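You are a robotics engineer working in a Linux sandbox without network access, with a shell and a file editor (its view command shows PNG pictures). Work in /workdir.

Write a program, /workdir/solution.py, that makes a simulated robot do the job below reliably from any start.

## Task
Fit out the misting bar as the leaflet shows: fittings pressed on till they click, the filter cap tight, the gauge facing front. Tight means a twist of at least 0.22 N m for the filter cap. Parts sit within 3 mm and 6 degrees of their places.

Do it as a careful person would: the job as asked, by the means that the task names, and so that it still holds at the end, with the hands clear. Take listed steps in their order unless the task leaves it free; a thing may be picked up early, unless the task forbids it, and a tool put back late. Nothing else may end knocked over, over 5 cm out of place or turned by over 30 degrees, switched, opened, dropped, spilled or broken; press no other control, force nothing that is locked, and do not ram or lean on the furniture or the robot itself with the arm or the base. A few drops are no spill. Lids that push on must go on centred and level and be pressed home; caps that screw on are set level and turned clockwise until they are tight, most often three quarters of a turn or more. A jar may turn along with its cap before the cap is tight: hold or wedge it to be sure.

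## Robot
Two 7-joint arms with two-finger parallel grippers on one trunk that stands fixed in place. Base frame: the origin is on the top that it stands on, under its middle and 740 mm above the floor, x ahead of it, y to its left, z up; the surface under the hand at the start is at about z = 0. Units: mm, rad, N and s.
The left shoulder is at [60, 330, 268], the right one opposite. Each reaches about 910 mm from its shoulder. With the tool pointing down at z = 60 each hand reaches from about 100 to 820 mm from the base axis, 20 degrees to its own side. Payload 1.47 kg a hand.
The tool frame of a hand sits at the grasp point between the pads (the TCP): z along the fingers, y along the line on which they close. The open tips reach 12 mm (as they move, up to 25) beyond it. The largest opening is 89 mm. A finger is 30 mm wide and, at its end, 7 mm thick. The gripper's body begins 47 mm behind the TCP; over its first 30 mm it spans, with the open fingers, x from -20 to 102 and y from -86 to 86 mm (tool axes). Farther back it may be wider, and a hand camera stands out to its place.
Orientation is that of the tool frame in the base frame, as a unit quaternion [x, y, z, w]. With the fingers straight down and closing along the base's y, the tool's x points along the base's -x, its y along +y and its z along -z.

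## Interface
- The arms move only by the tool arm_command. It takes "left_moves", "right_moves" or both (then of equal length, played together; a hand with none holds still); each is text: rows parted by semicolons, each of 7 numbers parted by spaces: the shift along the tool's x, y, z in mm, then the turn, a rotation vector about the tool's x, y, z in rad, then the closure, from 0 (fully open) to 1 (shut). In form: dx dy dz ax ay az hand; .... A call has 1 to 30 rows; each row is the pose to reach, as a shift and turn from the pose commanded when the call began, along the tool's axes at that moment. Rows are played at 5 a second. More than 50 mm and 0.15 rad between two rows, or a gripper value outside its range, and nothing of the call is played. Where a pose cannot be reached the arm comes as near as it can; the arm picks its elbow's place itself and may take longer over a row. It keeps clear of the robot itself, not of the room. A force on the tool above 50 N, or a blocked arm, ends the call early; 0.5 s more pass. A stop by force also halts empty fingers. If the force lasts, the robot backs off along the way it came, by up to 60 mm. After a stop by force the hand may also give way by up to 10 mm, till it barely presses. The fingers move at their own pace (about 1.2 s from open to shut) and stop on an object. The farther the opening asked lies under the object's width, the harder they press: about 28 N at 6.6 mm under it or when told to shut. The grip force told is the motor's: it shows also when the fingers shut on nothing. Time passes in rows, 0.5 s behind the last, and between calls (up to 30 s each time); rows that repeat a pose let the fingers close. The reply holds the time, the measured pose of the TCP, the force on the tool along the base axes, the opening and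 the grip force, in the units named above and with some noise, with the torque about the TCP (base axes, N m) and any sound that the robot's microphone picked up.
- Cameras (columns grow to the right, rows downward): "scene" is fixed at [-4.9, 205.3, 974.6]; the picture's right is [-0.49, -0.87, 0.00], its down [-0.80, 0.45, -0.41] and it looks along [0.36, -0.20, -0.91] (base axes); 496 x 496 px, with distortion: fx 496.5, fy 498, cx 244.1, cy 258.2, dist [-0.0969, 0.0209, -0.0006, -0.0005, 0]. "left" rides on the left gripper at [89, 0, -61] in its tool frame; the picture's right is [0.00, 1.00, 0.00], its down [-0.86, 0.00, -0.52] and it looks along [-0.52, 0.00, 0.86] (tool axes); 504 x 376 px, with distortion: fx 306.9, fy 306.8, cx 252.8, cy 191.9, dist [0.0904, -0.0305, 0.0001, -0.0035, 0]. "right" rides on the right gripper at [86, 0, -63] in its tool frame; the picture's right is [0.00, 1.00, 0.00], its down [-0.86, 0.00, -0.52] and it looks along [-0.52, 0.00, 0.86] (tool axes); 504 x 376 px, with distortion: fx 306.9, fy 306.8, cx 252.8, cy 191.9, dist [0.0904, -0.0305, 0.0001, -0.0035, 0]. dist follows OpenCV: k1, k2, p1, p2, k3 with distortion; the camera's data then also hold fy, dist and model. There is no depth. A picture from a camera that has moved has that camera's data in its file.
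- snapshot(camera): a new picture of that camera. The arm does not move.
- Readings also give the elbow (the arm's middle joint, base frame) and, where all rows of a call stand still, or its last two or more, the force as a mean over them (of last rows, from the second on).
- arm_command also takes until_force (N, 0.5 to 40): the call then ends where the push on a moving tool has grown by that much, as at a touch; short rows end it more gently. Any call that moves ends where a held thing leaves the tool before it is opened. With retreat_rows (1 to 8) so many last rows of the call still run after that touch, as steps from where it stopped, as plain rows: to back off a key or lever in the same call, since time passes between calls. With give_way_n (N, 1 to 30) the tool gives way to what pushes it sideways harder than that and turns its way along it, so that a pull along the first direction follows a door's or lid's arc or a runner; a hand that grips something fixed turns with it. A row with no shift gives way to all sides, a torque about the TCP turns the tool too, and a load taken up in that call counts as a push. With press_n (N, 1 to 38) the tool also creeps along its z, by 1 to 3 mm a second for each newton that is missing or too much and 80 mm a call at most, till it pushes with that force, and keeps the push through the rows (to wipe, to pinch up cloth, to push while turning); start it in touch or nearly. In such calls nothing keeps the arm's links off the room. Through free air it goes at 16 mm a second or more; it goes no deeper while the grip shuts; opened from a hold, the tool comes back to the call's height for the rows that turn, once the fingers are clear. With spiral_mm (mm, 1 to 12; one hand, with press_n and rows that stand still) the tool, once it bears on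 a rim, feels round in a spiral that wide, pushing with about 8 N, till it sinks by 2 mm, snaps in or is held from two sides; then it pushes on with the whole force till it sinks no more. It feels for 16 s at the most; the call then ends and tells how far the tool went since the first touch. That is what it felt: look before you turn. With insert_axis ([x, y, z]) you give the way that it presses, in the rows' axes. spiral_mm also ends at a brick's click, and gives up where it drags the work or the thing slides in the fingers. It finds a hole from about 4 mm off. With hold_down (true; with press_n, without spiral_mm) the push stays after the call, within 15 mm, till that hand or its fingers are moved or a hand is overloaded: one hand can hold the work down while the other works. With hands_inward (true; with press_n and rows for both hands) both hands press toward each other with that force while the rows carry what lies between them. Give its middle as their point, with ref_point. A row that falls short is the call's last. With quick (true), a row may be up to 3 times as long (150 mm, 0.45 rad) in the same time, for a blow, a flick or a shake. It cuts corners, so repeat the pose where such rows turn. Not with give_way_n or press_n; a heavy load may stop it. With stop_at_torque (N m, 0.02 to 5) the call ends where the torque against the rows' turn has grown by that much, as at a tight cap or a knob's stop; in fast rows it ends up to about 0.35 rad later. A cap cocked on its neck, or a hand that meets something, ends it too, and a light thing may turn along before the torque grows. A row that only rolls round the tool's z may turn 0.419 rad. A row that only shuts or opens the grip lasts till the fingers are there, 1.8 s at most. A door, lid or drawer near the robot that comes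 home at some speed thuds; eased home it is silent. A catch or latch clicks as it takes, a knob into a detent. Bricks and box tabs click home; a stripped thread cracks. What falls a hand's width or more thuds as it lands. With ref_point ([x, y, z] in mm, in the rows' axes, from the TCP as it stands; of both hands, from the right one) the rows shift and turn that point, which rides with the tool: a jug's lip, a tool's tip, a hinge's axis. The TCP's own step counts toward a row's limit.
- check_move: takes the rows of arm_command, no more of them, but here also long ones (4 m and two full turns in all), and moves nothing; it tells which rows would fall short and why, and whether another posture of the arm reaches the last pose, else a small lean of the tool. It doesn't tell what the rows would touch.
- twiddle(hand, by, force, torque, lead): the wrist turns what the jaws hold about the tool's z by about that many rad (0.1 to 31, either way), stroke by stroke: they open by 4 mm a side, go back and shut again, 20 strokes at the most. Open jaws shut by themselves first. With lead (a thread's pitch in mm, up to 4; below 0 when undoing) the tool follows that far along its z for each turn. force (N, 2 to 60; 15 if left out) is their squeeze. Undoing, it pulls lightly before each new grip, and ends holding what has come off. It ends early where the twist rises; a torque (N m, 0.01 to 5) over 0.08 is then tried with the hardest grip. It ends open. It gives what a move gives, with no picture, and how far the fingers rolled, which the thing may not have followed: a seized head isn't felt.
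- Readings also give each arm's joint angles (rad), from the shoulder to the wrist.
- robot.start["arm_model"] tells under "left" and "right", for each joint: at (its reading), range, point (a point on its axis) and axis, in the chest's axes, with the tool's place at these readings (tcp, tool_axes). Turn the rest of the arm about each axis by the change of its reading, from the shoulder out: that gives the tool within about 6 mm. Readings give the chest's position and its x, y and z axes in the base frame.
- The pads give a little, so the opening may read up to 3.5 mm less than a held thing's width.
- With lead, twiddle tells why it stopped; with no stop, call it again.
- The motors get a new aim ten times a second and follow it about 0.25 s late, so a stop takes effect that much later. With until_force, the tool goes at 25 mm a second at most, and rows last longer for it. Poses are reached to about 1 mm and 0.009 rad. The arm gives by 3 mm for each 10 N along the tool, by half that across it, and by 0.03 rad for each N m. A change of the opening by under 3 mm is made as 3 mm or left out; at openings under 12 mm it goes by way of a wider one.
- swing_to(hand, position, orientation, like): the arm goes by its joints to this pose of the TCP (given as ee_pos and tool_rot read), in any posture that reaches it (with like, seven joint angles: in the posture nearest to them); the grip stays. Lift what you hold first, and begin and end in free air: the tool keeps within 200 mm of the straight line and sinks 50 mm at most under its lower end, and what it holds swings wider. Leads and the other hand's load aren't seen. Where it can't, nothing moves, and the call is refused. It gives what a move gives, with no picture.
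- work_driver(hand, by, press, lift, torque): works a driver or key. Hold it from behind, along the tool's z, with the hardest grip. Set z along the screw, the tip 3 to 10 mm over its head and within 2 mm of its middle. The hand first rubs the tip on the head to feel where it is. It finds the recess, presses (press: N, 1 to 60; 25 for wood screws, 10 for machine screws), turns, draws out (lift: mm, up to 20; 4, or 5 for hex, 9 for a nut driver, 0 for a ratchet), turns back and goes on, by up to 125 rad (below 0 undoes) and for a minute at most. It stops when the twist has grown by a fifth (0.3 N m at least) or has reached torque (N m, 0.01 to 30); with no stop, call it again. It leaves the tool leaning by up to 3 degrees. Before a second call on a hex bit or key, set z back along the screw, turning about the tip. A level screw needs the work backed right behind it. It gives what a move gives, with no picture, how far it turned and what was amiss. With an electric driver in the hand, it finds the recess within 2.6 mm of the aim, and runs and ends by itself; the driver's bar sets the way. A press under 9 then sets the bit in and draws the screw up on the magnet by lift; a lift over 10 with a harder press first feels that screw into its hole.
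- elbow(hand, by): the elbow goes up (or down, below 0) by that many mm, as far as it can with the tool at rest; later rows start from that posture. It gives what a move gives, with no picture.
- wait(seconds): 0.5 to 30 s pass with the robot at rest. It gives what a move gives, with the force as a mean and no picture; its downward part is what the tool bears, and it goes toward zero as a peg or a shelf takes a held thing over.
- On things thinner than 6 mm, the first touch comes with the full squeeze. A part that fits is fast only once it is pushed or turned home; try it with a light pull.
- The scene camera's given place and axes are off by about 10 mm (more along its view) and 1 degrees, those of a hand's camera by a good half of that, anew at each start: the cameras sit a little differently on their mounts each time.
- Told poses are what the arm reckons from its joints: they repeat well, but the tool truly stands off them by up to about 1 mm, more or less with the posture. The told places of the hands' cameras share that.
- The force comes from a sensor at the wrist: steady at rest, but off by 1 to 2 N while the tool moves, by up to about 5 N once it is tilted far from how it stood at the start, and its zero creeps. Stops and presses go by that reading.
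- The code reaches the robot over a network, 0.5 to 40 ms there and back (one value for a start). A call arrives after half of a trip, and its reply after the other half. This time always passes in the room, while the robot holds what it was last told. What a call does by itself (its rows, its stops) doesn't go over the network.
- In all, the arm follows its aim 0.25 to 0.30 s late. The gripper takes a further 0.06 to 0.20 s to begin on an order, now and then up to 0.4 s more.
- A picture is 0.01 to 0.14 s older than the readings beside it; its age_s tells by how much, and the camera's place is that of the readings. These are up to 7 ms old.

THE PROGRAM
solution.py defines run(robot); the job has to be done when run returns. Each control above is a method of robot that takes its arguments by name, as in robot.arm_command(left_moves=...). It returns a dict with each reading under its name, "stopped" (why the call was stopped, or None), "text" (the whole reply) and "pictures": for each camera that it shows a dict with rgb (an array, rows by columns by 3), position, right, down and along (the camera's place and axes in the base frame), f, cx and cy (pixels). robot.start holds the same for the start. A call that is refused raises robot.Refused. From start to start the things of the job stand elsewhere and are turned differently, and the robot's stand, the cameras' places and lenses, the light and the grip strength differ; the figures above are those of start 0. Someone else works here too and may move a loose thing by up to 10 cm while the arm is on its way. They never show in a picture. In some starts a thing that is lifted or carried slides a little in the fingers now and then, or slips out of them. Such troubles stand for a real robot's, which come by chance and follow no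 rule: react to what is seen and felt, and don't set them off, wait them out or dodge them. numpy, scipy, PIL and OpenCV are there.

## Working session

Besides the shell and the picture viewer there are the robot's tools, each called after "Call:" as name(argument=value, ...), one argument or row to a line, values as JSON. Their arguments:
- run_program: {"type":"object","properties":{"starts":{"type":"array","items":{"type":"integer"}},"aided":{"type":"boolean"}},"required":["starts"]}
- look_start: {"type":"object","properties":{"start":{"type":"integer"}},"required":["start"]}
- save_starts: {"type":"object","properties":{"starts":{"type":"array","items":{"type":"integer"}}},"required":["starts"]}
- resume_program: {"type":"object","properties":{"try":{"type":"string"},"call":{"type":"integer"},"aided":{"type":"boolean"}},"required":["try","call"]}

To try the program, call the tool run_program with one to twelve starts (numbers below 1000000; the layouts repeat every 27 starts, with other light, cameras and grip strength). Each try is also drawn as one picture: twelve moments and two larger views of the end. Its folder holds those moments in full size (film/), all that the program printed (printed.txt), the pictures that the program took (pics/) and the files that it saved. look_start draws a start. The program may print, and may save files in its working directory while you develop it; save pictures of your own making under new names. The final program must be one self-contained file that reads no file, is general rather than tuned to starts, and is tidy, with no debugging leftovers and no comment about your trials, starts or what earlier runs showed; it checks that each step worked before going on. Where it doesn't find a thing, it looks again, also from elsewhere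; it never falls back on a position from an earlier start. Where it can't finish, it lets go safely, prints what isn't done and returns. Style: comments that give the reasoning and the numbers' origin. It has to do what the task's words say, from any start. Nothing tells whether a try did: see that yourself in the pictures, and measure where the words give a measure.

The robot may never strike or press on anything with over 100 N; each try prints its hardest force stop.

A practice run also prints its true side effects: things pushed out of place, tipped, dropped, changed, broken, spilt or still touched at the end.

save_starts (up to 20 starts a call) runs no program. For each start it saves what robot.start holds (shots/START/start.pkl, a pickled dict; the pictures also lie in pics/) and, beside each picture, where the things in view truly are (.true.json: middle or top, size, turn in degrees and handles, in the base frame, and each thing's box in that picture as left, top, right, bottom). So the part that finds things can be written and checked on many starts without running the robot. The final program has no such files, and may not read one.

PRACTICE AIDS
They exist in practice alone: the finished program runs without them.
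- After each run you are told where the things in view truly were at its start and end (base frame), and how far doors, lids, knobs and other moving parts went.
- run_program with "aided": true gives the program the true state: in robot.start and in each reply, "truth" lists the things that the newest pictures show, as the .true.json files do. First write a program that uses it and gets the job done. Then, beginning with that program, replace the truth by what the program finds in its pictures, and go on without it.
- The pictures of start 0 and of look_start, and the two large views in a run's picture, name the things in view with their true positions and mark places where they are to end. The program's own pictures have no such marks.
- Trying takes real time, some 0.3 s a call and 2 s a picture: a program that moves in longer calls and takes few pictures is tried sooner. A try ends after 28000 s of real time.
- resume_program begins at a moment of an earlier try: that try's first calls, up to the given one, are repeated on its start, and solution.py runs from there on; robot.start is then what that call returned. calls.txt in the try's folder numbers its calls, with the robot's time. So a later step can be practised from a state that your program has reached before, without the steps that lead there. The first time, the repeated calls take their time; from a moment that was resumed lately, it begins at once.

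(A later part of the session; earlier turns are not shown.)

```bash
cd /workdir; cat src/d_space.py
```

```text
# --------------------------------------------------------------------------------------
# Keeping clear. A light thing is pushed away without any force stop, so every pose and
# path is checked against a model of the hand and of everything that was seen.
# --------------------------------------------------------------------------------------

WIDEST = 88.8
PAD_HALF, PAD_LENGTH = 15.0, 37.0


def tip_reach(gap):
    """How far the fingertips stand beyond the TCP: they swing on an arc (found by touch)."""
    return np.interp(gap, [0, 20, 40, 60, WIDEST], [25.2, 26.1, 25.2, 22.1, 13.1])


def fingertip(gap):
    """The middle of the inner edge of the fingertip on the tool's +y side."""
    gap = np.asarray(gap, float)
    return np.stack([0 * gap, gap / 2, tip_reach(gap)], -1)


# A finger's pad, its backing, its link and its knuckle, as (low, high) from that edge.
FINGER_BOXES = np.array([((-15.5, 0, -PAD_LENGTH), (15.5, 6.5, 0)), ((-8.5, 0, -41), (8.5, 13, -7)),
                         ((-15, 1, -53), (15, 32, -39)), ((-16, 1, -92), (16, 51, -51))])


def finger_corners(gap):
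    """The corners of both fingers' boxes in the tool frame: (..., box, corner, 3)."""
    one = np.array([box_corners(*box) for box in FINGER_BOXES]) + fingertip(gap)[..., None, None, :]
    return np.concatenate([one, one * [1, -1, 1]], -3)


# Palm, body, the block at its back, camera, camera stalk and wrist, each 3 mm over size.
BODY_BOXES = np.array([((-25, -55, -78), (34, 55, -42)), ((-40, -55, -153), (40, 55, -72)),
                       ((-61, -18, -121), (-30, 18, -75)), ((69, -16, -100), (113, 16, -59)),
                       ((33, -16, -128), (92, 16, -88)), ((-42, -53, -200), (42, 53, -150))], float)
BODY_CORNERS = np.vstack([box_corners(*box) for box in BODY_BOXES])
HAND_BALLS = np.array(rod((0, 0, -150), (0, 0, -90), 64) + rod((0, -62, -45), (0, 62, -45), 36) + rod((0, -35, 0), (0, 35, 0), 28)
                      + rod((50, 0, -105), (92, 0, -80), 30))  # the same more roughly, for the other arm
HAND_BOX = np.array([(-61, -96, -200), (113, 96, 27)], float)


def hand_corners(gap):
    return np.concatenate([finger_corners(gap), BODY_CORNERS.reshape(-1, 8, 3)])


WRIST = (0, 0, -247)  # where the last two joints' axes pass each other, in the tool frame

# The arms' own columns with the berth that the robot keeps round them (probed with check_move:
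# it bulges above the foot) and the plugs at their backs; then the mast between them: its foot,
# the plate on that, and its rod.
COLUMNS = np.array([(60., 330, 0), (60, -330, 0)])
COLUMN_BALLS = np.array([(0, 0, 0, 65), (0, 0, 62, 86), *rod(125 * UP, 290 * UP, 73), (-80, 0, 25, 42)])
ROBOT_BALLS = np.vstack([*moved_balls(pose(COLUMNS), COLUMN_BALLS), rod((0, 0, 0), (0, 0, 45), 50), rod((0, 13, 95), (63, 13, 95), 15),
                         rod((0, -13, 95), (63, -13, 95), 15), rod((0, 0, 100), (-150, 0, 700), 30)])
NO_BALLS = np.zeros((0, 4))
HOVER = 70.0  # the way down to a thing that is planned for


def backed(tools, height):
    """The tool's pose that far up on its way to or from a thing. The way is straight up, but
    beside a column's foot it first slants outward, along the pads, to get round the bulge."""
    away = (tools[..., :3, 3] - COLUMNS[(tools[..., 1, 3] < 0).astype(int)]) * [1, 1, 0]
    slant = 0.45 * min(height, 30) * ((length(away) < 140) & (tools[..., 2, 3] < 45))
    across = tools[..., :3, 1]
    away = unit(away) - across * dot(unit(away), across)[..., None]
    return pose(away * slant[..., None]) @ raised(tools, height)


def room_between(sets, others):
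    """The room between each set of balls (sets, balls, 4) and some other balls."""
    room = np.full(len(sets), np.inf)
    for k in range(sets.shape[1] if len(others) else 0):
        centres = sets[:, k, :3]
        square = dot(centres, centres)[:, None] - 2 * centres @ others[:, :3].T + dot(others[:, :3], others[:, :3])
        room = np.minimum(room, (np.sqrt(np.abs(square)) - others[:, 3]).min(-1) - sets[:, k, 3])
    return room


class Space:
    """The obstacles of the moment, in the base frame. The other arm gets 20 mm of padding,
    without which the robot refuses to pass it."""

    def __init__(self, things, balls=ROBOT_BALLS, floor=0.0, arm=NO_BALLS):
        things = [t for t in things if t.pose is not None]
        self.things, self.fixed, self.floor, self.arm = things, balls, floor, arm
        self.balls = np.vstack([balls, arm + [0, 0, 0, 20]] + [moved_balls(t.pose, t.shape.balls) for t in things])
        self.slabs = [(inverse(t.pose @ frame), low, high) for t in things for frame, low, high in t.shape.slabs]

    def kinds(self):
        """The floor, the things and the robot, each as a space of its own."""
        return Space([], NO_BALLS, self.floor), Space(self.things, NO_BALLS, -np.inf), Space([], self.fixed, -np.inf, self.arm)

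    def from_flats(self, points):
        """Distance from points to the table and the slabs."""
        room = points[..., 2] - self.floor
        for into, low, high in self.slabs:
            room = np.minimum(room, box_distance(carry(into, points), low, high))
        return room

    def ground(self, points):
        """The height of the table, board, rack or plate under each point. Their outermost
        3 mm don't count, or a part that lies against one would seem to lie on it."""
        height = np.zeros(points.shape[:-1])
        for into, low, high in self.slabs:
            if into[2, 2] > 0.99 and high[2] <= RACK_TOP:
                flat = carry(into, points)[..., :2]
                height = np.maximum(height, high[2] * ((flat > low[:2] + 3) & (flat < high[:2] - 3)).all(-1))
        return height

    def from_balls(self, balls):
        return room_between(balls, self.balls)

    def round_balls(self, balls):
        """The room left round each set of balls."""
        return np.minimum((self.from_flats(balls[..., :3]) - balls[..., 3]).min(-1), self.from_balls(balls))

    def round_points(self, points):
        return self.round_balls(np.insert(points, 3, 0, axis=1)[:, None])

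    def covered(self, points):
        """Whether some obstacle stands on the table right under each point."""
        return self.from_balls(np.insert(points * [1, 1, 0] + 8 * UP, 3, 0, axis=1)[:, None]) < -1

    def under_hand(self, tools, gap):
        """The room between the hand, at each tool pose, and the table and the slabs."""
        fingers = finger_corners(np.broadcast_to(gap, len(tools))).reshape(len(tools), 64, 3)
        return np.minimum(*(self.from_flats(carry(tools, corners)).min(-1) for corners in (fingers, BODY_CORNERS)))

    def beside_hand(self, tools, gap, enough=30.0):
        """The room between the hand and the obstacles' balls, counted up to `enough`."""
        room, places = np.full(len(tools), float(enough)), tools[:, :3, 3]
        extent = places.min(0, initial=np.inf), places.max(0, initial=-np.inf)
        balls = self.balls[box_distance(self.balls[:, :3], *extent) - self.balls[:, 3] < 215 + enough]  # the hand's length
        points = carry(inverse(tools), balls[:, :3])
        tool, ball = np.nonzero(box_distance(points, *HAND_BOX) - balls[:, 3] < enough)
        points = points[tool, ball]
        points[:, 1] = np.abs(points[:, 1])
        from_tip = points - fingertip(np.broadcast_to(gap, len(tools))[tool])
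        gaps = [box_distance(points, *box) for box in BODY_BOXES] + [box_distance(from_tip, *box) for box in FINGER_BOXES]
        np.minimum.at(room, tool, np.min(gaps, 0) - balls[ball, 3])
        return room

    def round_hand(self, tools, gap):
        return np.minimum(self.under_hand(tools, gap), self.beside_hand(tools, gap))


SWIVELS = [0, -0.5, 0.5, -1, 1]  # the third joint's angles that are tried


class Chain:
    """An arm's kinematics, from the joint axes that the robot tells at the start."""

    def __init__(self, model, chest):
        self.at = np.array(model["at"])
        self.low, self.high = np.array(model["range"]).T
        self.points = carry(chest, model["point"] + [model["tcp"]])
        self.axes = unit(np.array(model["axis"]) @ chest[:3, :3].T)
        self.tool = chest[:3, :3] @ Rotation.from_matrix(np.transpose(model["tool_axes"])).as_matrix()
        self.shoulder = self.points[0]
        self.crosses = np.array([np.cross(np.eye(3), axis) for axis in self.axes])

    def forward(self, joints):
        """Tool poses, and the points and axes of the joints, for a stack of postures."""
        change = (joints - self.at)[..., None, None]
        turns = np.eye(3) + np.sin(change) * self.crosses + (1 - np.cos(change)) * (self.crosses @ self.crosses)
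        axes, place = np.eye(3), np.tile(self.shoulder, (len(joints), 1))
        places, lines = [], []
        for j in range(7):
            axes = axes @ turns[:, j]
            places.append(place)
            lines.append(axes @ self.axes[j])
            place = place + axes @ (self.points[j + 1] - self.points[j])
        return pose(place, axes @ self.tool), np.stack(places, 1), np.stack(lines, 1)

    def solve(self, tools, joints):
        """Damped Newton steps to the tool poses. The third joint keeps the elbow's swivel."""
        joints, error = joints.copy(), np.ones(len(joints))
        live = np.arange(len(joints))
        for _ in range(30):
            reached, places, lines = self.forward(joints[live])
            swing = Rotation.from_matrix(tools[live, :3, :3] @ np.swapaxes(reached[:, :3, :3], 1, 2)).as_rotvec()
            miss = np.hstack([(tools[live, :3, 3] - reached[:, :3, 3]) / 300, swing])  # 300 mm count as 1 rad
            error[live] = np.abs(miss).max(1)
            rates = np.concatenate([np.cross(lines, reached[:, None, :3, 3] - places) / 300, lines], 2)
            rates[:, 2] = 0
            step = (rates @ np.linalg.solve(np.swapaxes(rates, 1, 2) @ rates + 1e-3 * np.eye(6), miss[..., None]))[..., 0]
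            joints[live] += step / np.maximum(1, 2 * np.abs(step).max(1, keepdims=True))
            live = live[error[live] > 3e-4]
            if not len(live):
                break
        joints[:, ::2] = (joints[:, ::2] + np.pi) % (2 * np.pi) - np.pi
        return joints, error < 2e-3

    def strain(self, joints):
        """How awkward postures are: near a limit, folded, stretched or with a straight wrist.
        The wrist never bends backward, as the robot won't swing a load through that change."""
        spare, wrist = np.minimum(joints - self.low, self.high - joints), joints[:, 5]
        cost = (0.6 * np.abs(joints[:, 2]) + 5 * np.maximum(0.45 - spare, 0).sum(1)
                + 5 * np.maximum(0.6 - wrist, 0) + 3 * np.maximum(np.abs(joints[:, 3] - 1.85) - 0.85, 0))
        return np.where((spare.min(1) < 0.08) | (wrist < 0.3) | (joints[:, 3] < 0.65), np.inf, cost)

    def link_balls(self, joints):
        """Balls round the elbow, the forearm and the wrist."""
        tools, places, _ = self.forward(joints)
        elbow, wrist, flange = places[:, 3], places[:, 5], places[:, 6]
        centres = [elbow + (wrist - elbow) * share for share in np.linspace(0, 1, 6)]
        centres += [flange, carry(tools, (0, 0, -200)), carry(tools, (0, 0, -250))]
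        radii = np.broadcast_to([[75.], [70], [65], [65], [65], [65], [48], [48], [58]], (len(joints), 9, 1))
        return np.concatenate([np.stack(centres, 1), radii], 2)

    def upper_balls(self, joints):
        """Balls round the shoulder's housing, which stands out to the inner side, and round the
        upper arm, which rises from there."""
        _, places, lines = self.forward(joints)
        housing = self.shoulder + 78 * lines[:, 1] * self.axes[0, 2]
        knee = housing + 0.3 * (places[:, 2] - self.shoulder)
        centres = np.concatenate([np.linspace(housing, knee, 3, endpoint=False), np.linspace(knee, places[:, 2], 6)])
        return np.insert(np.swapaxes(centres, 0, 1), 3, 58, axis=2)

    def unfolded(self, joints):
        """The room between the hand and its own upper arm."""
        upper, hand = self.upper_balls(joints)[:, None], moved_balls(self.forward(joints)[0], HAND_BALLS)[:, :, None]
        return (length(hand[..., :3] - upper[..., :3]) - hand[..., 3] - upper[..., 3]).min((1, 2), initial=np.inf)

    def room(self, joints, space):
        """The room round the links. The upper arm has only the other arm and its own hand to fear."""
        upper = np.minimum(room_between(self.upper_balls(joints), space.arm), self.unfolded(joints))
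        return np.where(upper < 0, upper, space.round_balls(self.link_balls(joints)))

    def arm_balls(self, joints):
        """The whole arm as the other one has to avoid it."""
        return np.vstack([self.upper_balls(joints[None])[0], self.link_balls(joints[None])[0], moved_balls(self.tool_at(joints), HAND_BALLS)])

    def postures(self, tools, space, rise=0.0):
        """For each tool pose the easiest posture, at the top of a rise from it, and its strain."""
        count = len(SWIVELS)
        index, swivels = grid(np.arange(len(tools)), SWIVELS)
        joints = np.zeros((len(index), 7))
        joints[:, 2], joints[:, 3], joints[:, 5] = swivels, 1.9, 1.3
        joints[:, 0] = self.axes[0, 2] * heading(carry(tools, WRIST)[index] - self.shoulder) - 0.6 * joints[:, 2]
        joints[:, 6] = step_of(inverse(self.forward(joints)[0]) @ tools[index])[:, 5] * self.roll_sense()
        cost = np.zeros(len(index))
        for height in sorted({0.0, rise}):
            live = np.flatnonzero(np.isfinite(cost))
            if not len(live):
                break
            solved, reached = self.solve(backed(tools[index[live]], height), joints[live])
            jumped = np.abs(solved - joints[live]).max(1) > 1.2
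            joints[live] = solved
            cost[live] = np.where(reached & ~(jumped & (height > 0)), np.maximum(cost[live], self.strain(solved)), np.inf)
            live = np.flatnonzero(np.isfinite(cost))
            room = self.room(joints[live], space)
            cost[live] += np.where(room > 3, np.maximum(25 - room, 0) / 30, np.inf)
        best = cost.reshape(-1, count).argmin(1) + np.arange(len(tools)) * count
        return joints[best], cost[best]

    def perch(self, joints, height):
        """The posture that a straight rise from the one given leads to, as far as it is easy."""
        tool = self.forward(joints[None])[0]
        for rise in np.linspace(0, height, 2 + int(max(height, 0) / 30))[1:] if height > 0 else ():
            solved, reached = self.solve(raised(tool, rise), joints[None])
            if not reached[0] or self.unfolded(solved)[0] < 0 or self.strain(solved)[0] > self.strain(joints[None])[0] + 1:
                break
            joints = solved[0]
        return joints

    def tool_at(self, joints):
        return self.forward(joints[None])[0][0]

    def roll_sense(self):
        return np.sign(self.axes[6] @ self.tool[:, 2])
```

```bash
cd /workdir; cat src/e_hand.py
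```

```text
# --------------------------------------------------------------------------------------
# Moving a hand.
# --------------------------------------------------------------------------------------


BERTH = 20.0  # the room that is kept on the way through free air
LOOKING_DOWN = leaning_tools(circle(12), np.array([0, 17, 34]) * DEG, circle(6))
LOOKING_ACROSS = leaning_tools(circle(18), np.array([25, 37, 50]) * DEG, circle(12))


def told_camera(picture):
    axes = np.column_stack([picture["right"], picture["down"], picture["along"]])
    return pose(picture["position"], Rotation.from_matrix(axes).as_matrix())


class Hand:
    """One arm with its gripper and camera. `link.reply` holds the newest readings."""

    def __init__(self, side, link):
        self.side, self.link, self.robot = side, link, link.robot
        start = link.reply
        chest = pose(start["chest position"], np.transpose(start["chest axes"]))
        self.chain = Chain(link.robot.start["arm_model"][side], chest)
        self.outward = np.sign(self.chain.shoulder[1])
        self.commanded, self.opening = self.pose, WIDEST  # what was last asked for
        self.trail = []  # the postures that it has swung from since it left its rest
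        self.part, self.grasp = None, None  # what it holds, and that part's pose in the tool frame
        self.taken, self.hold, self.origin = None, None, None  # what it last went for, how, and from where
        self.aim, self.mishaps = self.pose, []  # the pose it last made for, and those that failed
        self.mount = inverse(self.pose) @ told_camera(start["pictures"][side])
        self.correction = pose()  # from the camera's told place to its true one
        self.calibrated, self.casts = False, []

    def reading(self, name):
        return np.array(self.link.reply[f"{self.side}_{name}"], float)

    @property
    def pose(self):
        return pose(self.reading("ee_pos"), Rotation.from_quat(self.reading("tool_rot")).as_matrix())

    @property
    def joints(self):
        return self.reading("joint angles")

    @property
    def gap(self):
        return float(self.reading("finger_gap"))

    @property
    def force(self):
        return self.reading("contact_force")

    @property
    def torque(self):
        """About the vertical."""
        return self.reading("wrist_torque")[2]

    @property
    def foot_height(self):
        """The height of the lowest point of what it holds."""
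        return np.inf if self.part is None else carry(self.pose @ self.grasp, self.part.shape.corners)[:, 2].min()

    def order(self, control, **arguments):
        """Calls a control and returns why it stopped, unless what was held has gone."""
        stopped = self.link.call(control, **arguments)["stopped"]
        if "left the tool" in str(stopped):  # the fingers tell whether it has, once they are at rest
            self.link.call("wait", seconds=1.0)
        if self.part is not None and self.opening == 0 and self.gap < min(self.hold.width - 5, 8):
            part, self.part = self.part, None
            part.whereabouts = self.pose[:3, 3]
            raise Slipped(f"the {part.name} slipped out")
        return stopped

    def play(self, steps, **options):
        """Plays rows of shifts and turns along the tool's axes; returns why they stopped."""
        closure = np.clip(1 - self.opening / WIDEST, 0, 1)
        rows = ";".join(" ".join(f"{v:.4f}" for v in (*step, closure)) for step in steps)
        stopped = self.order("arm_command", **{f"{self.side}_moves": rows}, **options)
        self.commanded = self.pose if stopped or "ref_point" in options else self.commanded @ twist(steps[-1])
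        return stopped

    def rows_to(self, target, stride):
        """Rows count from the commanded pose. Where the hand has not followed that as closely
        as it does in free air, they are reckoned from where it is."""
        lag = step_of(inverse(self.commanded) @ self.pose)
        step = step_of(inverse(self.commanded if length(lag[:3]) < 1.5 and length(lag[3:]) < 0.015 else self.pose) @ target)
        count = int(np.clip(np.ceil(max(length(step[:3]) / stride, length(step[3:]) / 0.12)), 1, 30))
        return np.outer(np.arange(1, count + 1) / count, step)

    def glide(self, target, stride=40.0):
        """A straight move through free air."""
        stopped = self.play(self.rows_to(target, stride))
        if stopped or length(self.pose[:3, 3] - target[:3, 3]) > 5:
            raise Setback(f"the {self.side} hand did not get there: {stopped or 'out of reach'}")

    def feel(self, target, force, stride=3.0):
        """A slow straight move that ends at a touch; returns whether there was one."""
        return bool(self.play(self.rows_to(target, stride), until_force=force))

    def shift(self, by, rows=1, **options):
        """A step along the base axes from the commanded pose, for use under load."""
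        step = np.r_[self.pose[:3, :3].T @ by, 0, 0, 0]
        return self.play(np.outer(np.arange(1, rows + 1) / rows, step), **options)

    def roll(self, by, sink=0.0, pace=0.12, **options):
        """Turns the hand about its own axis, by `pace` rad a row, while it advances along it."""
        rows = int(abs(by) / pace) + 1
        return self.play(np.outer(np.arange(1, rows + 1) / rows, [0, 0, sink, 0, 0, by]), **options)

    def swivel(self, by, pivot, **options):
        """Turns the hand about the vertical through a pivot."""
        rows = int(abs(by) / 0.12) + 1
        return self.play(np.outer(np.arange(1, rows + 1) / rows, np.r_[0, 0, 0, by * self.pose[2, :3]]),
                         ref_point=carry(inverse(self.pose), pivot).tolist(), **options)

    def grip(self, opening):
        if abs(opening - self.opening) > 0.5:
            self.opening = opening
            self.play(np.zeros((1, 6)))

    def lower(self, target, force=6.0):
        """A straight move toward things, slow enough to stop at one that was not seen."""
        if self.feel(target, force, 25.0) or length(self.pose[:3, 3] - target[:3, 3]) > 5:
            raise Setback(f"something is in the {self.side} hand's way")

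    def rise(self, height):
        """Straight up by that much, or as far as the arm goes with ease. The way up from a
        thing, which was planned for, is gone in any case."""
        easy = self.chain.tool_at(self.chain.perch(self.joints, height))[2, 3] - self.chain.tool_at(self.joints)[2, 3]
        height = max(easy, min(height, HOVER - 20))
        if height > 5 and self.play(self.rows_to(raised(self.pose, height), 40)):
            raise Setback(f"the {self.side} hand was stopped on its way up")

    def relax(self):
        """Takes back the arm's push: the pose that it has given way to becomes the one asked for."""
        self.play([step_of(inverse(self.commanded) @ self.pose)])

    def room(self, tools, space):
        """The room round the hand and what it holds."""
        room = space.round_hand(tools, self.gap)
        return room if self.part is None else np.minimum(room, space.round_balls(moved_balls(tools @ self.grasp, self.part.shape.balls)))

    def clear_swings(self, way, space, berth=BERTH):
        """Whether there is room for swinging through these postures."""
        stretches = zip([self.joints, *way], way)
        joints = np.vstack([np.linspace(start, stop, 3 + int(np.abs(stop - start).max() / 0.1)) for start, stop in stretches])
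        tools = self.chain.forward(joints)[0]
        # The two ends are what they are, but with the distance from them the room has to grow.
        growth = 0.1 * length(tools[:, None, :3, 3] - tools[[0, -1], :3, 3]) - 4
        rooms = (np.minimum(self.room(tools, kind), self.chain.room(joints, kind)) for kind in space.kinds())
        return all(np.all(room >= np.minimum(berth, (room[[0, -1]] + growth).min(1))) for room in rooms)

    def legs(self, start, stop):
        """The stops that a swing needs, since the robot keeps within 200 mm of the straight
        line and sinks 50 mm at most."""
        places = self.chain.forward(np.linspace(start, stop, 21))[0][:, :3, 3]
        line = places[-1] - places[0]
        share = np.clip((places - places[0]) @ line / max(line @ line, 1e-6), 0, 1)
        if length(places - places[0] - np.outer(share, line)).max() < 160 and places[:, 2].min() > places[[0, -1], 2].min() - 35:
            return [stop]
        return self.legs(start, (start + stop) / 2) + self.legs((start + stop) / 2, stop)

    def tucked(self, joints):
        """A high, elbow-up posture, fingers down, that faces the same way as the one given."""
        wrist = self.chain.forward(joints[None])[1][0, 5] - self.chain.shoulder
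        return np.array([self.chain.axes[0, 2] * heading(wrist), -0.5, 0, 1.95, 0, np.pi - 1.45, joints[6]])

    def ways_round(self, goal, space):
        """Postures to go by: none, then ever higher ones, then chance ones near those."""
        first, last = self.tucked(self.joints), self.tucked(goal)
        between = (first + last) / 2
        yield from [[], [(2 * between + self.joints + goal) / 4], [between], [first], [last], [first, last]]
        for _ in range(60):
            vias = [first, last] + RANDOM.uniform(0, 0.6, (2, 1)) * [self.joints - first, goal - last] + RANDOM.normal(0, 0.25, (2, 7))
            vias[:, 1] = np.maximum(vias[:, 1], -0.8)  # leaning farther back, the robot picks a posture of its own
            tools = self.chain.forward(vias)[0]
            if np.isfinite(self.chain.strain(vias)).all() and tools[:, 2, 3].min() > 200 and self.room(tools, space).min() > BERTH:
                yield list(vias)

    def travel(self, goal, space):
        """Swings to a posture; returns whether there was a way that the robot accepts."""
        refusals = 0
        for way in self.ways_round(goal, space):
            if refusals < 5 and self.clear_swings([*way, goal], space):
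                try:
                    for stretch in zip([self.joints, *way], [*way, goal]):
                        for joints in self.legs(*stretch):
                            self.swing(joints)
                    return True
                except self.robot.Refused:
                    refusals += 1
        return False

    def swing(self, joints):
        if np.abs(joints - self.joints).max() < 0.01:
            return
        tool, start = self.chain.tool_at(joints), self.joints
        try:
            stopped = self.order("swing_to", hand=self.side, position=tool[:3, 3].tolist(), like=joints.tolist(),
                                 orientation=Rotation.from_matrix(tool[:3, :3]).as_quat().tolist())
            self.commanded = self.pose if stopped else tool
        except self.robot.Refused:
            if self.part is None:
                raise
            stopped = self.steer(joints)
        self.trail.append(start)
        if stopped:
            raise Setback(f"the {self.side} hand's swing was stopped: {stopped}")

    def steer(self, joints):
        """With a load the robot refuses some swings that are clear. Plain rows then take the
        tool along the same path, in batches that turn it by well under half a turn."""
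        tools = self.chain.forward(np.linspace(self.joints, joints, 200))[0]
        steps = step_of(inverse(tools[:-1]) @ tools[1:])
        progress = np.cumsum(np.maximum(length(steps[:, :3]) / 30, length(steps[:, 3:]) / 0.09))
        tools = tools[[*np.flatnonzero(np.diff(progress // 1)) + 1, -1]]
        for first in range(0, len(tools), 15):
            batch = tools[first:first + 15]
            stopped = self.play(step_of(inverse(self.commanded) @ batch))
            if stopped or length(self.pose[:3, 3] - batch[-1, :3, 3]) > 10:
                return stopped or "out of reach"

    def step_back(self, space):
        """Undoes the last swing, which needs less room than a new way; returns whether that could be done."""
        if not self.trail or not self.clear_swings(self.trail[-1:], space, 4):
            return False
        self.swing(self.trail[-1])
        del self.trail[-2:]
        return True

    def viewpoints(self, tools, target, distances, space, dislike):
        """The best postures, with the tool in one of these orientations, from which the camera
        sees a point; `dislike` rates lines of sight."""
        # The target is put 9 degrees off the picture's middle, on the side away from the fingers.
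        sights = (tools @ self.mount)[:, :3, :3] @ unit([0, -0.16, 1])
        which, distance = grid(range(len(tools)), distances)
        tools, cost = tools[which], dislike(sights)[which] + distance / 100
        tools[:, :3, 3] = target - sights[which] * distance[:, None] - tools[:, :3, :3] @ self.mount[:3, 3]
        good = np.flatnonzero(np.isfinite(cost))
        good = good[self.room(tools[good], space) >= BERTH]
        joints, strain = self.chain.postures(tools[good], space)
        cost = cost[good] + strain + 0.25 * np.abs(joints - self.joints).max(1)
        return [joints[k] for k in np.argsort(cost)[:5] if np.isfinite(cost[k])]

    def as_obstacle(self, joints):
        """Balls round the arm in a posture and round what it holds."""
        load = moved_balls(self.chain.tool_at(joints) @ self.grasp, self.part.shape.balls) if self.part else NO_BALLS
        return np.vstack([self.chain.arm_balls(joints), load])

    def rest_posture(self):
        """Curled up and turned to the back, which leaves the other arm most room."""
        return np.array([self.chain.axes[0, 2] * self.outward * 155 * DEG, -0.1, 0, 1.85, 0, 2.1, self.joints[6]])

    def distrust(self, tools):
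        """A cost for poses like those in which things went wrong before."""
        cost = np.zeros(len(tools))
        for failed in self.mishaps:
            change = step_of(inverse(failed) @ tools)
            cost += 4 * np.exp(-(length(change[:, :3]) / 50) ** 2 - (length(change[:, 3:]) / (25 * DEG)) ** 2)
        return cost


class Link:
    """Passes calls to the robot and keeps the newest readings and sounds."""

    def __init__(self, robot):
        self.robot, self.reply, self.sounds = robot, robot.start, []

    def call(self, name, **arguments):
        self.reply = getattr(self.robot, name)(**arguments)
        if self.reply.get("heard"):
            self.sounds.append(str(self.reply["heard"]))
        return self.reply
```

```bash
cd /workdir; cat src/b_kit.py
```

```text
# --------------------------------------------------------------------------------------
# The things of the job, built from convex pieces. Sizes are the kit's, in mm, measured in
# calibrated pictures. A part's z runs from its foot (the end that goes on) to its top.
# --------------------------------------------------------------------------------------

COLOURS = ["red", "yellow", "green", "blue", "white", "brass", "metal", "steel", "black", "wood", "rack", "table", "none"]
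RANDOM = np.random.default_rng(0)
SIDES = 24  # a round piece's facets: they stray from the circle by under 1 % of its radius


class Piece:
    """A convex solid between two polygons, with points along its edges."""

    def __init__(self, colour, lower, upper, spacing):
        self.colour, self.spacing, count = colour, spacing, len(lower)
        self.corners = np.vstack([lower, upper])
        self.middle = self.corners.mean(0)
        after = np.roll(np.arange(count), -1)
        end = np.cross(lower[1] - lower[0], lower[2] - lower[1])
        normals = unit(np.vstack([np.cross(lower[after] - lower, upper - lower), end, end]))
        anchors = np.vstack([lower, lower[0], upper[0]])
        normals *= np.sign(dot(normals, anchors - self.middle))[:, None]
        self.planes = np.column_stack([normals, -dot(normals, anchors)])
        self.volume = cv2.contourArea(np.float32((lower - lower[0]) @ np.linalg.svd(end[None])[2][1:].T)) * length(upper.mean(0) - lower.mean(0))
        side = np.arange(count)
        start, stop = np.vstack([lower, upper, lower]), np.vstack([lower[after], upper[after], upper])
        faces = np.column_stack([np.tile(side, 3), np.r_[[count] * count, [count + 1] * count, (side - 1) % count]])
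        shares = np.maximum(1, np.round(length(stop - start) / spacing)).astype(int)
        edge = np.repeat(np.arange(len(shares)), shares)
        along = np.concatenate([(np.arange(n) + 0.5) / n for n in shares])
        self.points = start[edge] + (stop - start)[edge] * along[:, None]
        self.tangents, self.normals = unit(stop - start)[edge], normals[faces[edge]]

    def moved(self, frame):
        return Piece(self.colour, *np.split(carry(frame, self.corners), 2), self.spacing)


def drum(colour, z0, z1, r0, r1=None, frame=pose(), sides=SIDES):
    ring = np.column_stack([np.sin(circle(sides)), np.cos(circle(sides)), np.zeros(sides)])
    ends = [carry(frame, ring * r + UP * z) for z, r in ((z0, r0), (z1, r1 or r0))]
    return Piece(colour, *ends, spacing=2.0)


def block(colour, low, high, frame=pose()):
    corners = carry(frame, box_corners(low, high))
    return Piece(colour, corners[[0, 4, 6, 2]], corners[[1, 5, 7, 3]], spacing=8.0)


class Shape:
    """Pieces for the cameras; balls (x, y, z, radius) and slabs for keeping clear."""

    def __init__(self, pieces, balls=(), slabs=()):
        self.pieces, self.slabs = list(pieces), list(slabs)
        self.balls = np.reshape(balls, (-1, 4))
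        self.colours = np.array([p.colour for p in pieces])
        self.owner = np.concatenate([[k] * len(p.points) for k, p in enumerate(pieces)])
        self.points, self.tangents, self.normals = (
            np.concatenate([getattr(p, name) for p in pieces]) for name in ("points", "tangents", "normals"))
        self.planes = np.array([np.resize(p.planes, (SIDES + 2, 4)) for p in pieces])
        self.middles = np.array([p.middle for p in pieces])
        self.radii = np.array([length(p.corners - p.middle).max() for p in pieces])
        self.corners = np.vstack([p.corners for p in pieces])
        self.middle = (self.corners.min(0) + self.corners.max(0)) / 2

    def joined(self, other, frame):
        """This shape with another one fixed to it in a pose."""
        return Shape(self.pieces + [p.moved(frame) for p in other.pieces], [*self.balls, *moved_balls(frame, other.balls)], self.slabs)

    def rests(self):
        """The directions that point down when the shape rests on a level surface: those in
        which its centre of mass lies over a face of its hull. Spigots are thin-walled."""
        masses = [p.volume * (0.5 if np.isclose(p.corners[:, 0].max(), SPIGOT_RADIUS) else 1) for p in self.pieces]
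        centre, planes = np.average(self.middles, 0, masses), ConvexHull(self.corners).equations
        feet = centre - planes[:, :3] * (planes @ np.r_[centre, 1])[:, None]
        return planes[(feet @ planes[:, :3].T + planes[:, 3]).max(1) < 1e-3, :3]

    def depth(self, points):
        """For each point and piece, how far inside the piece it lies (below zero: outside)."""
        return -(self.planes[..., :3] @ points.T + self.planes[..., 3:]).max(1).T

    def spots(self, count):
        """Random points inside the coloured pieces, and as many in a shell round them."""
        coloured = [p for p in self.pieces if p.colour not in ("none", "steel") and p.volume > 30]
        shares = np.sqrt([p.volume for p in coloured])
        inside, shell = [], []
        for piece, share in zip(coloured, np.ceil(count * shares / shares.sum()).astype(int)):
            ends = RANDOM.choice(piece.points, (2, 8 * share))
            points = ends[0] + (ends[1] - ends[0]) * RANDOM.uniform(0.1, 0.3, (8 * share, 1))
            inside += [(*p, COLOURS.index(piece.colour)) for p in points[(self.depth(points) > 0.1).sum(1) < 2][:share]]
            out = unit(ends[0] - piece.middle)
            points = ends[0] + out * max(6, 0.1 * length(piece.corners - piece.middle).max())
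            shell += [(*p, COLOURS.index(piece.colour)) for p in points[self.depth(points).max(1) < -3][:share]]
        return np.array(inside), np.array(shell)


def rod(start, stop, radius):
    """Balls in a row, close enough to stand for a rod."""
    count = 2 + int(length(np.subtract(stop, start)) / max(0.8 * radius, 4))
    return [(*p, radius) for p in np.linspace(start, stop, count)]


def hoop(frame, radius, thickness):
    """Balls round the rim of a disc and one in its middle."""
    ring = np.column_stack([np.sin(circle(12)), np.cos(circle(12)), np.zeros(12)]) * (radius - thickness)
    return [(*p, thickness) for p in carry(frame, np.vstack([ring, [0, 0, 0]]))]


def slab(colour, low, high, frame=pose()):
    """A block that is kept clear of as a whole and, with balls of no size, by its edges."""
    piece = block(colour, low, high, frame)
    upper = piece.points[carry(inverse(frame), piece.points)[:, 2] > high[2] - 0.01]
    return piece, [(*p, 0) for p in upper], (frame, np.array(low, float), np.array(high, float))


def turned(profile):
    """A lathe-turned part from its sections (colour, from z, to z, radius[, upper radius])."""
    balls = []
    for _, z0, z1, *radii in profile:
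        r = max(radii)
        if z1 - z0 < 1:
            continue
        if r > 11:
            balls += [b for z in np.linspace(min(z0 + 4, z1 - 4), z1 - 4, 1 + int((z1 - z0) / 10)) for b in hoop(pose(UP * z), r + 0.5, 5)]
        else:
            inset = min(0.5 * r, (z1 - z0) / 2)
            balls += rod(UP * (z0 + inset), UP * (z1 - inset), r + 0.3)
    return Shape([drum(*section) for section in profile], balls)


RISERS = {"green": 126, "yellow": 101, "red": 76}
SPIGOT_RADIUS = 5.7


def riser_profile(colour, tall):
    return [(colour, 0, 16, SPIGOT_RADIUS), (colour, 16, 20, 10.3), (colour, 20, tall - 24, 6.4),
            ("black", tall - 24, tall - 11, 8.3), ("black", tall - 11, tall, 4.3)]


def nozzle_profile(colour):
    # The hexagon at the foot counts as round, midway between its flats and its corners.
    return [(colour, 0, 11.5, 8.9), (colour, 11.5, 17, 8.5), (colour, 17, 20.5, 8.5, 3), ("none", 20.5, 26, 1.3),
            (colour, 26, 30, 2, 8.5), (colour, 30, 32, 8.5)]


STOPPER = [("white", 0, 16, SPIGOT_RADIUS), ("white", 16, 21, 10.3), ("white", 21, 37, 7.5)]
SCREEN = [("black", -0.05, 0.5, 8), ("blue", 0, 6, 12), ("steel", 6, 44, 11.5), ("blue", 44, 50, 12), ("black", 49.5, 50.05, 8)]
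CAP = [("blue", 0, 23.5, 24.2), ("blue", 23.5, 26, 24.2, 22)]
COUPLING = [("brass", 0, 22, 13.2), ("brass", 22, 34, 9.9), ("brass", 34, 54, 6.5, 5.5)]
GAUGE_STEM = [("brass", 0, 16, SPIGOT_RADIUS), ("brass", 16, 20, 8.5), ("brass", 20, 30, 6)]
DIAL = pose(UP * 51) @ turn(X, 90 * DEG)  # its z looks out of the face, along the gauge's -y


def gauge_shape():
    stem = turned(GAUGE_STEM)
    dial = [drum(*section, 21, frame=DIAL) for section in (("metal", -10, -9), ("steel", -9, 9), ("metal", 9, 10))]
    balls = [b for z in (-5.5, 5.5) for b in hoop(DIAL @ pose(UP * z), 21.5, 5.5)]
    return Shape(stem.pieces + dial, [*stem.balls, *balls])


def tap_shape():
    # Six lobes, two of them along y, as in the leaflet's view from above.
    return Shape([drum("red", 0, 13, 17, sides=6), drum("red", 13, 16, 17, 14.5, sides=6)], hoop(pose(UP * 8), 17.5, 8.5))


# The stand's frame: the middle of its plate, x toward the bend, the front toward -y.
ROW = 36.0
RING_TOP = 52.3
RINGS = {"white": -120.0, "green": -50.0, "yellow": 20.0, "red": 90.0}
INLET, TAP_STEM, HOUSING, GAUGE_SOCKET = -120.0, -55.0, 25.0, 100.0


def stand_shape():
    plate, balls, plate_slab = slab("none", (-150, -65, 0), (150, 65, 4))
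    posts = [(x, ROW, section) for colour, x in RINGS.items() for section in (
        ("none", 12, 44, 12), (colour, 44, RING_TOP, 12.85), ("black", RING_TOP - 0.3, RING_TOP + 0.02, 7.6))]
    posts += [(INLET, -ROW, ("none", 12, 44, 12)), (INLET, -ROW, ("brass", 44, 62, 6.9)),
              (TAP_STEM, -ROW, ("none", 12, 46, 14)), (TAP_STEM, -ROW, ("brass", 46, 57.5, 3.6)),
              (HOUSING, -ROW, ("none", 12, 74, 18.5)), (GAUGE_SOCKET, -ROW, ("none", 12, RING_TOP, 13))]
    pieces = [plate]
    for x, y, section in posts:
        pieces.append(drum(*section, frame=pose((x, y, 0))))
        balls += [(x + u, y + v, z, r) for u, v, z, r in turned([section]).balls]
    for start, stop in (((-120, ROW), (135, ROW)), ((-120, -ROW), (135, -ROW)), ((135, -ROW), (135, ROW))):
        run = np.subtract(stop, start)
        pieces.append(drum("none", 0, length(run), 10, frame=pose((*start, 22)) @ turn(UP, heading(run)) @ turn(Y, 90 * DEG)))
        balls += rod((*start, 22), (*stop, 22), 14)  # the pipe with its clips
    return Shape(pieces, balls, [plate_slab])


BOARD_TOP, RACK_TOP, RACK_LENGTHS = 8.5, 26.3, (160, 130)
RACK_HOLES = [(80, y, RACK_TOP) for y in (-60, 0, 60, -45, 45)]  # of the long rack and of the short one


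def board_shape(rack_length):
    """A board with the rack along its +x side."""
    parts = [slab("wood", (-120, -100, 0), (120, 100, BOARD_TOP)), slab("rack", (66, -rack_length / 2, BOARD_TOP), (94, rack_length / 2, RACK_TOP))]
    return Shape([p[0] for p in parts], parts[0][1] + parts[1][1], [p[2] for p in parts])


def leaflet_shape():
    """A tent of card: the origin in the middle of its front edge, leaning back toward +x."""
    gable = np.array([(0., 0, 0), (193, 0, 0), (172, 0, 265)])
    _, balls, behind_sheet = slab("none", (0, -210, -170), (316, 210, 0), turn(Y, -57 * DEG))
    return Shape([Piece("metal", gable - 210 * Y, gable + 210 * Y, spacing=8.0)], balls, [behind_sheet])


class Thing:
    """A shape and where it stands, once that is known. A search for it starts from its
    `marks`: patches of some colour and width at some height over the table."""

    flat, squat, spigot = True, False, 0.0

    def __init__(self, name, shape, marks, yaws=circle(12), reaches=(12, 8, 5, 3)):
        self.name, self.marks, self.yaws, self.pose = name, marks, yaws, None
        self.reaches = reaches  # how many pixels off its edges are looked for, from the first fit to the last
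        self.whereabouts = None  # where to look first when its pose is unknown
        self.reshape(shape)

    def reshape(self, shape):
        self.shape = shape
        self.inside, self.shell = shape.spots(240 if self.flat else 60) if self.marks else (None, None)

    @property
    def middle(self):
        return carry(self.pose, self.shape.middle)


class Part(Thing):
    """A loose part. It may lie, lean or stand, on the table, on a board or in a rack."""

    flat = False

    def __init__(self, name, shape, colour, width, heights=(13, 30), more=()):
        super().__init__(name, shape, [(colour, width, height) for height in heights] + list(more), reaches=(6, 4, 3, 2))
        self.spigot = 16.0 if name in ("gauge", "stopper") or "riser" in name else 0.0
        # The turns about its axis that leave it the same, and those at which the pads may
        # close on it: the gauge has its faces and its rim.
        self.twins = turn(UP, circle({"gauge": 1, "tap": 6}.get(name, 24)))
        self.rolls = circle(4 if name == "gauge" else 1)
        if name == "screen":  # its two ends are alike
            self.twins = np.concatenate([self.twins, about(shape.middle, np.r_[0, 0, 0, np.pi * X]) @ self.twins])
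        self.squat = name in ("cap", "tap")  # these lie on their foot
        self.rests = shape.rests()
        self.mounted = None  # its pose on the stand, while it is there but not yet fast
        self.holds = []


def make_things():
    stand = Thing("stand", stand_shape(), [("green", 22, 50)])
    boards = [Thing("board", board_shape(rack_length), [("wood", 150, 5)]) for rack_length in RACK_LENGTHS]
    leaflet = Thing("leaflet", leaflet_shape(), [("metal", 200, 60)], np.linspace(-0.5, 0.5, 7), (40, 24, 12, 8, 5, 3))  # it faces its reader
    parts = [Part(f"{c} riser", turned(riser_profile(c, tall)), c, 16, (15, 50)) for c, tall in RISERS.items()]
    parts += [Part("cap", turned(CAP), "blue", 45, (30,)), Part("tap", tap_shape(), "red", 30, (15,)),
              Part("coupling", turned(COUPLING), "brass", 24, (17,)),
              Part("gauge", gauge_shape(), "brass", 14, (15, 33), [("metal", 30, 62)]),
              Part("screen", turned(SCREEN), "blue", 16, (16, 50, 58))]
    parts += [Part(f"{c} nozzle", turned(nozzle_profile(c)), c, 18, (14,)) for c in RISERS]
    parts += [Part("stopper", turned(STOPPER), "white", 18, (15,))]
    return stand, boards, leaflet, parts
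```

```bash
cd /workdir; sed -n 1,270p src/c_vision.py
```

```text
# --------------------------------------------------------------------------------------
# Seeing. Pictures become maps of how well each pixel fits each colour of the kit; a thing
# is located by laying its outline on the edges of these maps in several pictures at once.
# --------------------------------------------------------------------------------------


def ramp(value, zero, one):
    return np.clip((value - zero) / (one - zero), 0, 1)


TABLE_TINT = np.array([-0.18, 0.16])  # the table's log ratios of red and blue to green, in white light


def colour_maps(rgb, casts):
    """Membership from 0 to 1 in each colour. Log ratios to green don't change with shade;
    the ramps lie in the gaps between the materials' measured ratios. `casts` gathers the
    camera's colour cast from its first pictures, which look down on the table from high up."""
    level = np.log(cv2.GaussianBlur(rgb.astype(np.float32), (0, 0), 0.6) + 8)
    u, v = level[..., 0] - level[..., 1], level[..., 2] - level[..., 1]
    if len(casts) < 9:  # whatever the cast, the table is the bluest wide area in them
        table = np.abs(v - u + 0.03 - np.percentile(v - u, 85)) < 0.12
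        casts.append([np.median(u[table]), np.median(v[table])] - TABLE_TINT)
    cast = np.float32(np.median(casts, 0))
    u, v, light = u - cast[0], v - cast[1], level.max(-1)
    light = light - np.median(light)
    gold, redness, blueness = -u - v, u + 0.5 * v, v + 0.4 * u
    grey = ramp(np.hypot(u - 0.035, v + 0.055), 0.19, 0.12)  # warmed by light from the boards
    warm = ramp(u, -0.15, 0) * ramp(redness, 0.35, 0.2)
    maps = {
        "red": ramp(redness, 0.22, 0.42),
        "yellow": warm * ramp(gold, 0.35, 0.7),
        "brass": warm * ramp(gold, 0.17, 0.29) * ramp(gold, 1.0, 0.7),
        "green": ramp(gold, 0.25, 0.55) * ramp(u, 0, -0.2),
        "blue": ramp(blueness, 0.15, 0.27) * ramp(u, 0.2, 0.05),
        "white": grey * ramp(light, -0.3, 0.1),
        "metal": grey,
        "steel": grey,
        "black": ramp(light, -0.45, -0.85) * ramp(np.hypot(u, v), 0.45, 0.25),
        "wood": warm * ramp(v, -0.1, -0.18) * ramp(gold, 0.35, 0.22) * ramp(u - 0.2 * light, 0.3, 0.2),
        "rack": warm * ramp(u - 0.2 * light, 0.17, 0.27) * ramp(gold, 0.28, 0.18),
        "table": ramp(v - u, 0.08, 0.2) * ramp(blueness, 0.27, 0.15),
        "none": np.zeros_like(u),
    }
    return np.uint8(np.stack([maps[c] for c in COLOURS]) * 255)


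def sample(image, pixels):
    """Bilinear look-up at pixels (rows, columns, 2); zero outside the picture."""
    return cv2.remap(image, pixels.astype(np.float32), None, cv2.INTER_LINEAR).astype(np.float32)


class View:
    """A picture of a hand's camera, taken while that hand or the other one is the `worker`.
    `open` marks the pixels that no hand or load hides, `past_fingers` those that may show the load."""

    def __init__(self, picture, hand, worker):
        self.hand, self.tool, self.told = hand, worker.pose, told_camera(picture)
        self.rgb = np.ascontiguousarray(picture["rgb"])
        self.maps = colour_maps(self.rgb, hand.casts)
        self.focal = np.array([picture["f"], picture.get("fy", picture["f"])])
        self.centre = np.array([picture["cx"], picture["cy"]])
        self.lens = np.asarray(picture.get("dist", np.zeros(5)), float)
        self.open = np.zeros(self.rgb.shape[:2], np.uint8)
        self.open[2:-2, 2:-2] = 255
        # More is left out round the fingers while the camera's place on the hand is still uncertain.
        for corners in finger_corners(hand.gap)[[0, 1, 2, 4, 5, 6]]:
            self.cover(self.open, carry(hand.pose, swollen(corners, 0 if hand.calibrated else 9)))
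        self.past_fingers = self.open.copy()
        near_side = np.sign(carry(inverse(self.tool), self.eye)[1])
        for corners in hand_corners(worker.gap) if worker is not hand else ():
            for image in [self.open] + [self.past_fingers] * int(near_side * corners[:, 1].mean() > -1):
                self.cover(image, carry(self.tool, swollen(corners, 1)))
        for piece in worker.part.shape.pieces if worker.part else ():
            self.cover(self.open, carry(self.tool @ worker.grasp, swollen(piece.corners, 2)))

    @property
    def camera(self):
        return self.told @ self.hand.correction

    @property
    def eye(self):
        return self.camera[:3, 3]

    def project(self, points):
        local = carry(inverse(self.camera), points)
        # Points far outside the field of view are held at its rim, where the lens model still holds.
        flat = np.clip(local[..., :2] / np.maximum(local[..., 2:], 1e-3), -1.3, 1.3)
        x, y = flat[..., 0], flat[..., 1]
        k1, k2, p1, p2, k3 = self.lens
        square = x * x + y * y
        radial = 1 + square * (k1 + square * (k2 + square * k3))
        bent = np.stack([x * radial + 2 * p1 * x * y + p2 * (square + 2 * x * x),
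                         y * radial + 2 * p2 * x * y + p1 * (square + 2 * y * y)], -1)
        return bent * self.focal + self.centre

    def cover(self, image, corners):
        """Blanks the outline of a convex solid."""
        if carry(inverse(self.camera), corners)[:, 2].min() > 5:
            cv2.fillConvexPoly(image, cv2.convexHull(np.int32(np.round(self.project(corners)))), 0)

    def without(self, others):
        """This view, less the pixels that other things account for, save those that a part may lie on."""
        view = copy.copy(self)
        view.open = self.open.copy()
        for other in others:
            for piece in (piece for piece in other.shape.pieces if not other.flat or piece.corners[:, 2].max() > RACK_TOP):
                self.cover(view.open, carry(other.pose, piece.corners))
        return view

    def of_load(self, part, stand, others):
        """This view in the worker's tool frame, for the part that it holds; None if the stand
        doesn't show. The camera is put where the stand in this very picture says it is, which
        takes out the errors of both arms. Whatever else has the part's colour is left out."""
        seen = fit([self], stand.shape, stand.pose, SIGHTED, others)
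        if agreement([self], stand.shape, seen, others)[0] < MATCHED:
            return None
        view, alike = copy.copy(self), set(part.shape.colours) - {"black", "none"}
        view.open, view.told = self.past_fingers.copy(), stand.pose @ inverse(seen) @ self.told
        for other in (stand, *others):
            for piece in (piece for piece in other.shape.pieces if piece.colour in alike):
                view.cover(view.open, carry(other.pose, swollen(piece.corners, 1.5)))
        view.told = inverse(self.tool) @ view.told
        return view

    def colour_at(self, colours, pixels):
        """Membership of each pixel (nearest look-up) in its colour, and whether it is in view."""
        rows, columns = self.open.shape
        u = np.clip(pixels[..., 0] + 0.5, 0, columns - 1).astype(int)
        v = np.clip(pixels[..., 1] + 0.5, 0, rows - 1).astype(int)
        return self.maps[colours, v, u] / 255, self.open[v, u] > 0


def struck(shape, eye, points, reach, colours=None):
    """Whether the line from the eye through each point, `reach` times as long, meets a piece
    (of the point's colour, if colours are given). All in the shape's frame."""
    rays = (points - eye) * reach
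    towards = shape.middles - eye
    along = np.clip(rays @ towards.T / dot(rays, rays)[:, None], 0, 1)
    near = dot(towards, towards) - 2 * along * (rays @ towards.T) + along ** 2 * dot(rays, rays)[:, None] < shape.radii ** 2
    ray, piece = np.nonzero(near if colours is None else near & (colours[:, None] == shape.colours))
    height = (shape.planes[..., :3] @ eye + shape.planes[..., 3])[piece]
    rate = (shape.planes[piece, :, :3] @ rays[ray, :, None])[..., 0]
    share = -height / np.where(np.abs(rate) < 1e-9, 1e-9, rate)
    enter = np.where(rate < -1e-9, share, 0).max(1, initial=0)
    leave = np.where(rate >= -1e-9, share, 1).min(1, initial=1)
    result = np.zeros(len(points), bool)
    result[ray[enter < leave]] = True
    return result


class Outline:
    """The points of a shape's outline that a view shows, with the way out of it at each."""

    def __init__(self, view, shape, frame, others=()):
        self.view = view
        eye = carry(inverse(frame), view.eye)
        sight = shape.points - eye
        facing = dot(shape.normals, sight[:, None])
        colours = shape.colours[shape.owner]
        rim = np.flatnonzero((facing[:, 0] * facing[:, 1] < 0) & (colours != "none"))
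        points, colours = shape.points[rim], colours[rim]
        out = unit(np.cross(shape.tangents[rim], sight[rim]))
        out *= np.sign(dot(out, shape.normals[rim].sum(1)))[:, None]
        # A point counts if nothing hides it, and if no piece of its own colour lies beside it.
        lifted = points + 0.1 * out - 0.4 * unit(sight[rim])
        beside = points + out * length(sight[rim])[:, None] * 1.5 / view.focal[0]
        shown = ~struck(shape, eye, lifted, 1) & ~struck(shape, eye, beside, 2, colours)
        self.whole = shown.sum()
        for other in others:
            into = inverse(other.pose)
            shown &= ~struck(other.shape, carry(into, view.eye), carry(into @ frame, lifted), 0.99)
        shown &= view.colour_at(0, view.project(carry(frame, points)))[1]
        self.points, self.out = points[shown], out[shown]
        self.colours = np.array([COLOURS.index(c) for c in colours[shown]], int)
        self.pieces = shape.owner[rim][shown]

    def match(self, frame, reach):
        """Searches `reach` pixels in and out for the edge at which each point's colour ends.
        Returns the points, their pixels per mm of motion, the edges' offsets and their clarity."""
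        view = self.view
        points, out = carry(frame, self.points), self.out @ frame[:3, :3].T
        pixels = view.project(points)
        way = view.project(points + 0.1 * out) - pixels
        offsets = np.arange(-reach - 2, reach + 2.1, 0.5)
        line = pixels[:, None] + unit(way)[:, None] * offsets[:, None]
        member = np.zeros(line.shape[:2], np.float32)
        for colour in np.unique(self.colours):
            member[self.colours == colour] = sample(view.maps[colour], line[self.colours == colour]) / 255
        rgb, in_view = sample(view.rgb, line), sample(view.open, line) > 250
        # The colour must end within 2 px of the edge; the picture's own slope then places it finely.
        ending = np.maximum(member[:, :-8] - member[:, 8:], 0) * (in_view[:, :-8] & in_view[:, 8:])
        slope = length(rgb[:, 6:-2] - rgb[:, 2:-6])
        offsets = offsets[4:-4]
        rating = ending * np.sqrt(slope) * np.exp(-0.5 * (offsets / reach) ** 2)
        best, row = rating.argmax(1), np.arange(len(points))
        near = np.abs(offsets - offsets[best, None]) <= 1.5
        peak = np.maximum(slope - 0.7 * (slope * near).max(1, keepdims=True), 0) * near + 1e-6 * near
        clarity = ending[row, best] * ramp(slope[row, best], 4, 14)
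        return points, out * 10 * length(way)[:, None], peak @ offsets / peak.sum(1), clarity


FREE = np.array([8, 8, 8, 0.4, 0.4, 0.4])  # how far a first guess may be off: mm and rad, along the base axes
RESTING = np.array([8, 8, 0.2, 1e-3, 1e-3, 0.4])  # the same for a part that rests on a level surface
FLAT = np.array([15, 15, 1e-3, 1e-6, 1e-6, 0.1])  # and for a large thing that stands flat on the table
SIGHTED = np.array([2, 2, 1, 0.003, 0.003, 0.006])  # how far a known thing may seem off through an arm's own errors
IN_HAND = np.array([3, 1.2, 3, 0.04, 0.1, 0.04])  # a part between the pads, along the tool's axes
MATCHED = 0.24  # the least agreement of a thing that is there; an empty place matches about 0.1 by chance


def outlines(views, shape, frame, others=()):
    found = [Outline(view, shape, frame, others) for view in views]
    return [o for o in found if len(o.points) >= 6]


def edge_equations(outline, frame, reach, pivot):
    """The weighted rows that tie a small motion about the pivot to the edges found."""
    points, rate, offset, clarity = outline.match(frame, reach)
    weight = np.sqrt(clarity / (1 + (offset / (0.35 * reach)) ** 2))
    # The errors of one picture go together, so its points count as 30 at the most.
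    weight *= np.sqrt(min(1, 30 / len(points))) / 0.4
    return np.hstack([rate, np.cross(points - pivot, rate)]) * weight[:, None], offset * weight


def fit(views, shape, frame, spread=FREE, others=(), reaches=(6, 4, 3, 2)):
    """Moves a shape till its outline lies on the edges (Gauss-Newton). `spread` tells how
    far it is likely to be from the pose given."""
    moved = np.zeros(6)
    for reach in reaches:
        seen = outlines(views, shape, frame, others)
        for _ in range(2 if seen else 0):
            pivot = carry(frame, shape.middle)
            rows, offsets = (np.concatenate(part) for part in zip(*(edge_equations(o, frame, reach, pivot) for o in seen)))
            rows = rows * spread
            step = np.linalg.solve(rows.T @ rows + np.eye(6), rows.T @ offsets - moved)
            moved += step
            frame = about(pivot, spread * step) @ frame
    return frame


def agreement(views, shape, frame, others=()):
    """The share of a shape's visible outline that lies on an edge of the right colour, and
    how many whole outlines the pictures show between them."""
    shares, weights = [], []
    for outline in outlines(views, shape, frame, others):
        _, _, offset, clarity = outline.match(frame, 3)
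        # Bare steel often mirrors what lies beside it, so a missing edge there says little.
        trust = np.where(outline.colours == COLOURS.index("steel"), 0.3, 1)
        shares.append(np.average(np.sqrt(clarity) * np.exp(-0.5 * (offset / 1.2) ** 2), weights=trust))
        weights.append(len(offset) / outline.whole)
    # A quarter of a picture of no agreement is counted in, so that a glimpse proves little.
    return np.dot(shares, weights) / (sum(weights) + 0.25), sum(weights)


TABLE = (80, -650), (640, 780)  # the corners of the area in which the job's things are laid out
REAR_EDGE = -100.0  # a part that falls may roll on past the robot's columns, as far as the table goes
MOUNT = np.array([8, 8, 8, 0.012, 0.012, 0.012])  # how far a camera may sit off its told place, by the task's figures


def reconcile(hand, sightings, thing):
    """A first guess at a camera's true place, from the poses that single pictures give a thing."""
    first = levelled(sightings[0][1])
    pixels = np.array([view.project(carry(frame, thing.shape.middles)) for view, frame in sightings])

    def misfit(moved):
        hand.correction, thing.pose = twist(moved[:6] * MOUNT), first @ twist(moved[6:] * FLAT)
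        seen = np.array([view.project(carry(thing.pose, thing.shape.middles)) for view, _ in sightings])
        return np.r_[(seen - pixels).ravel() / 5, moved]
```

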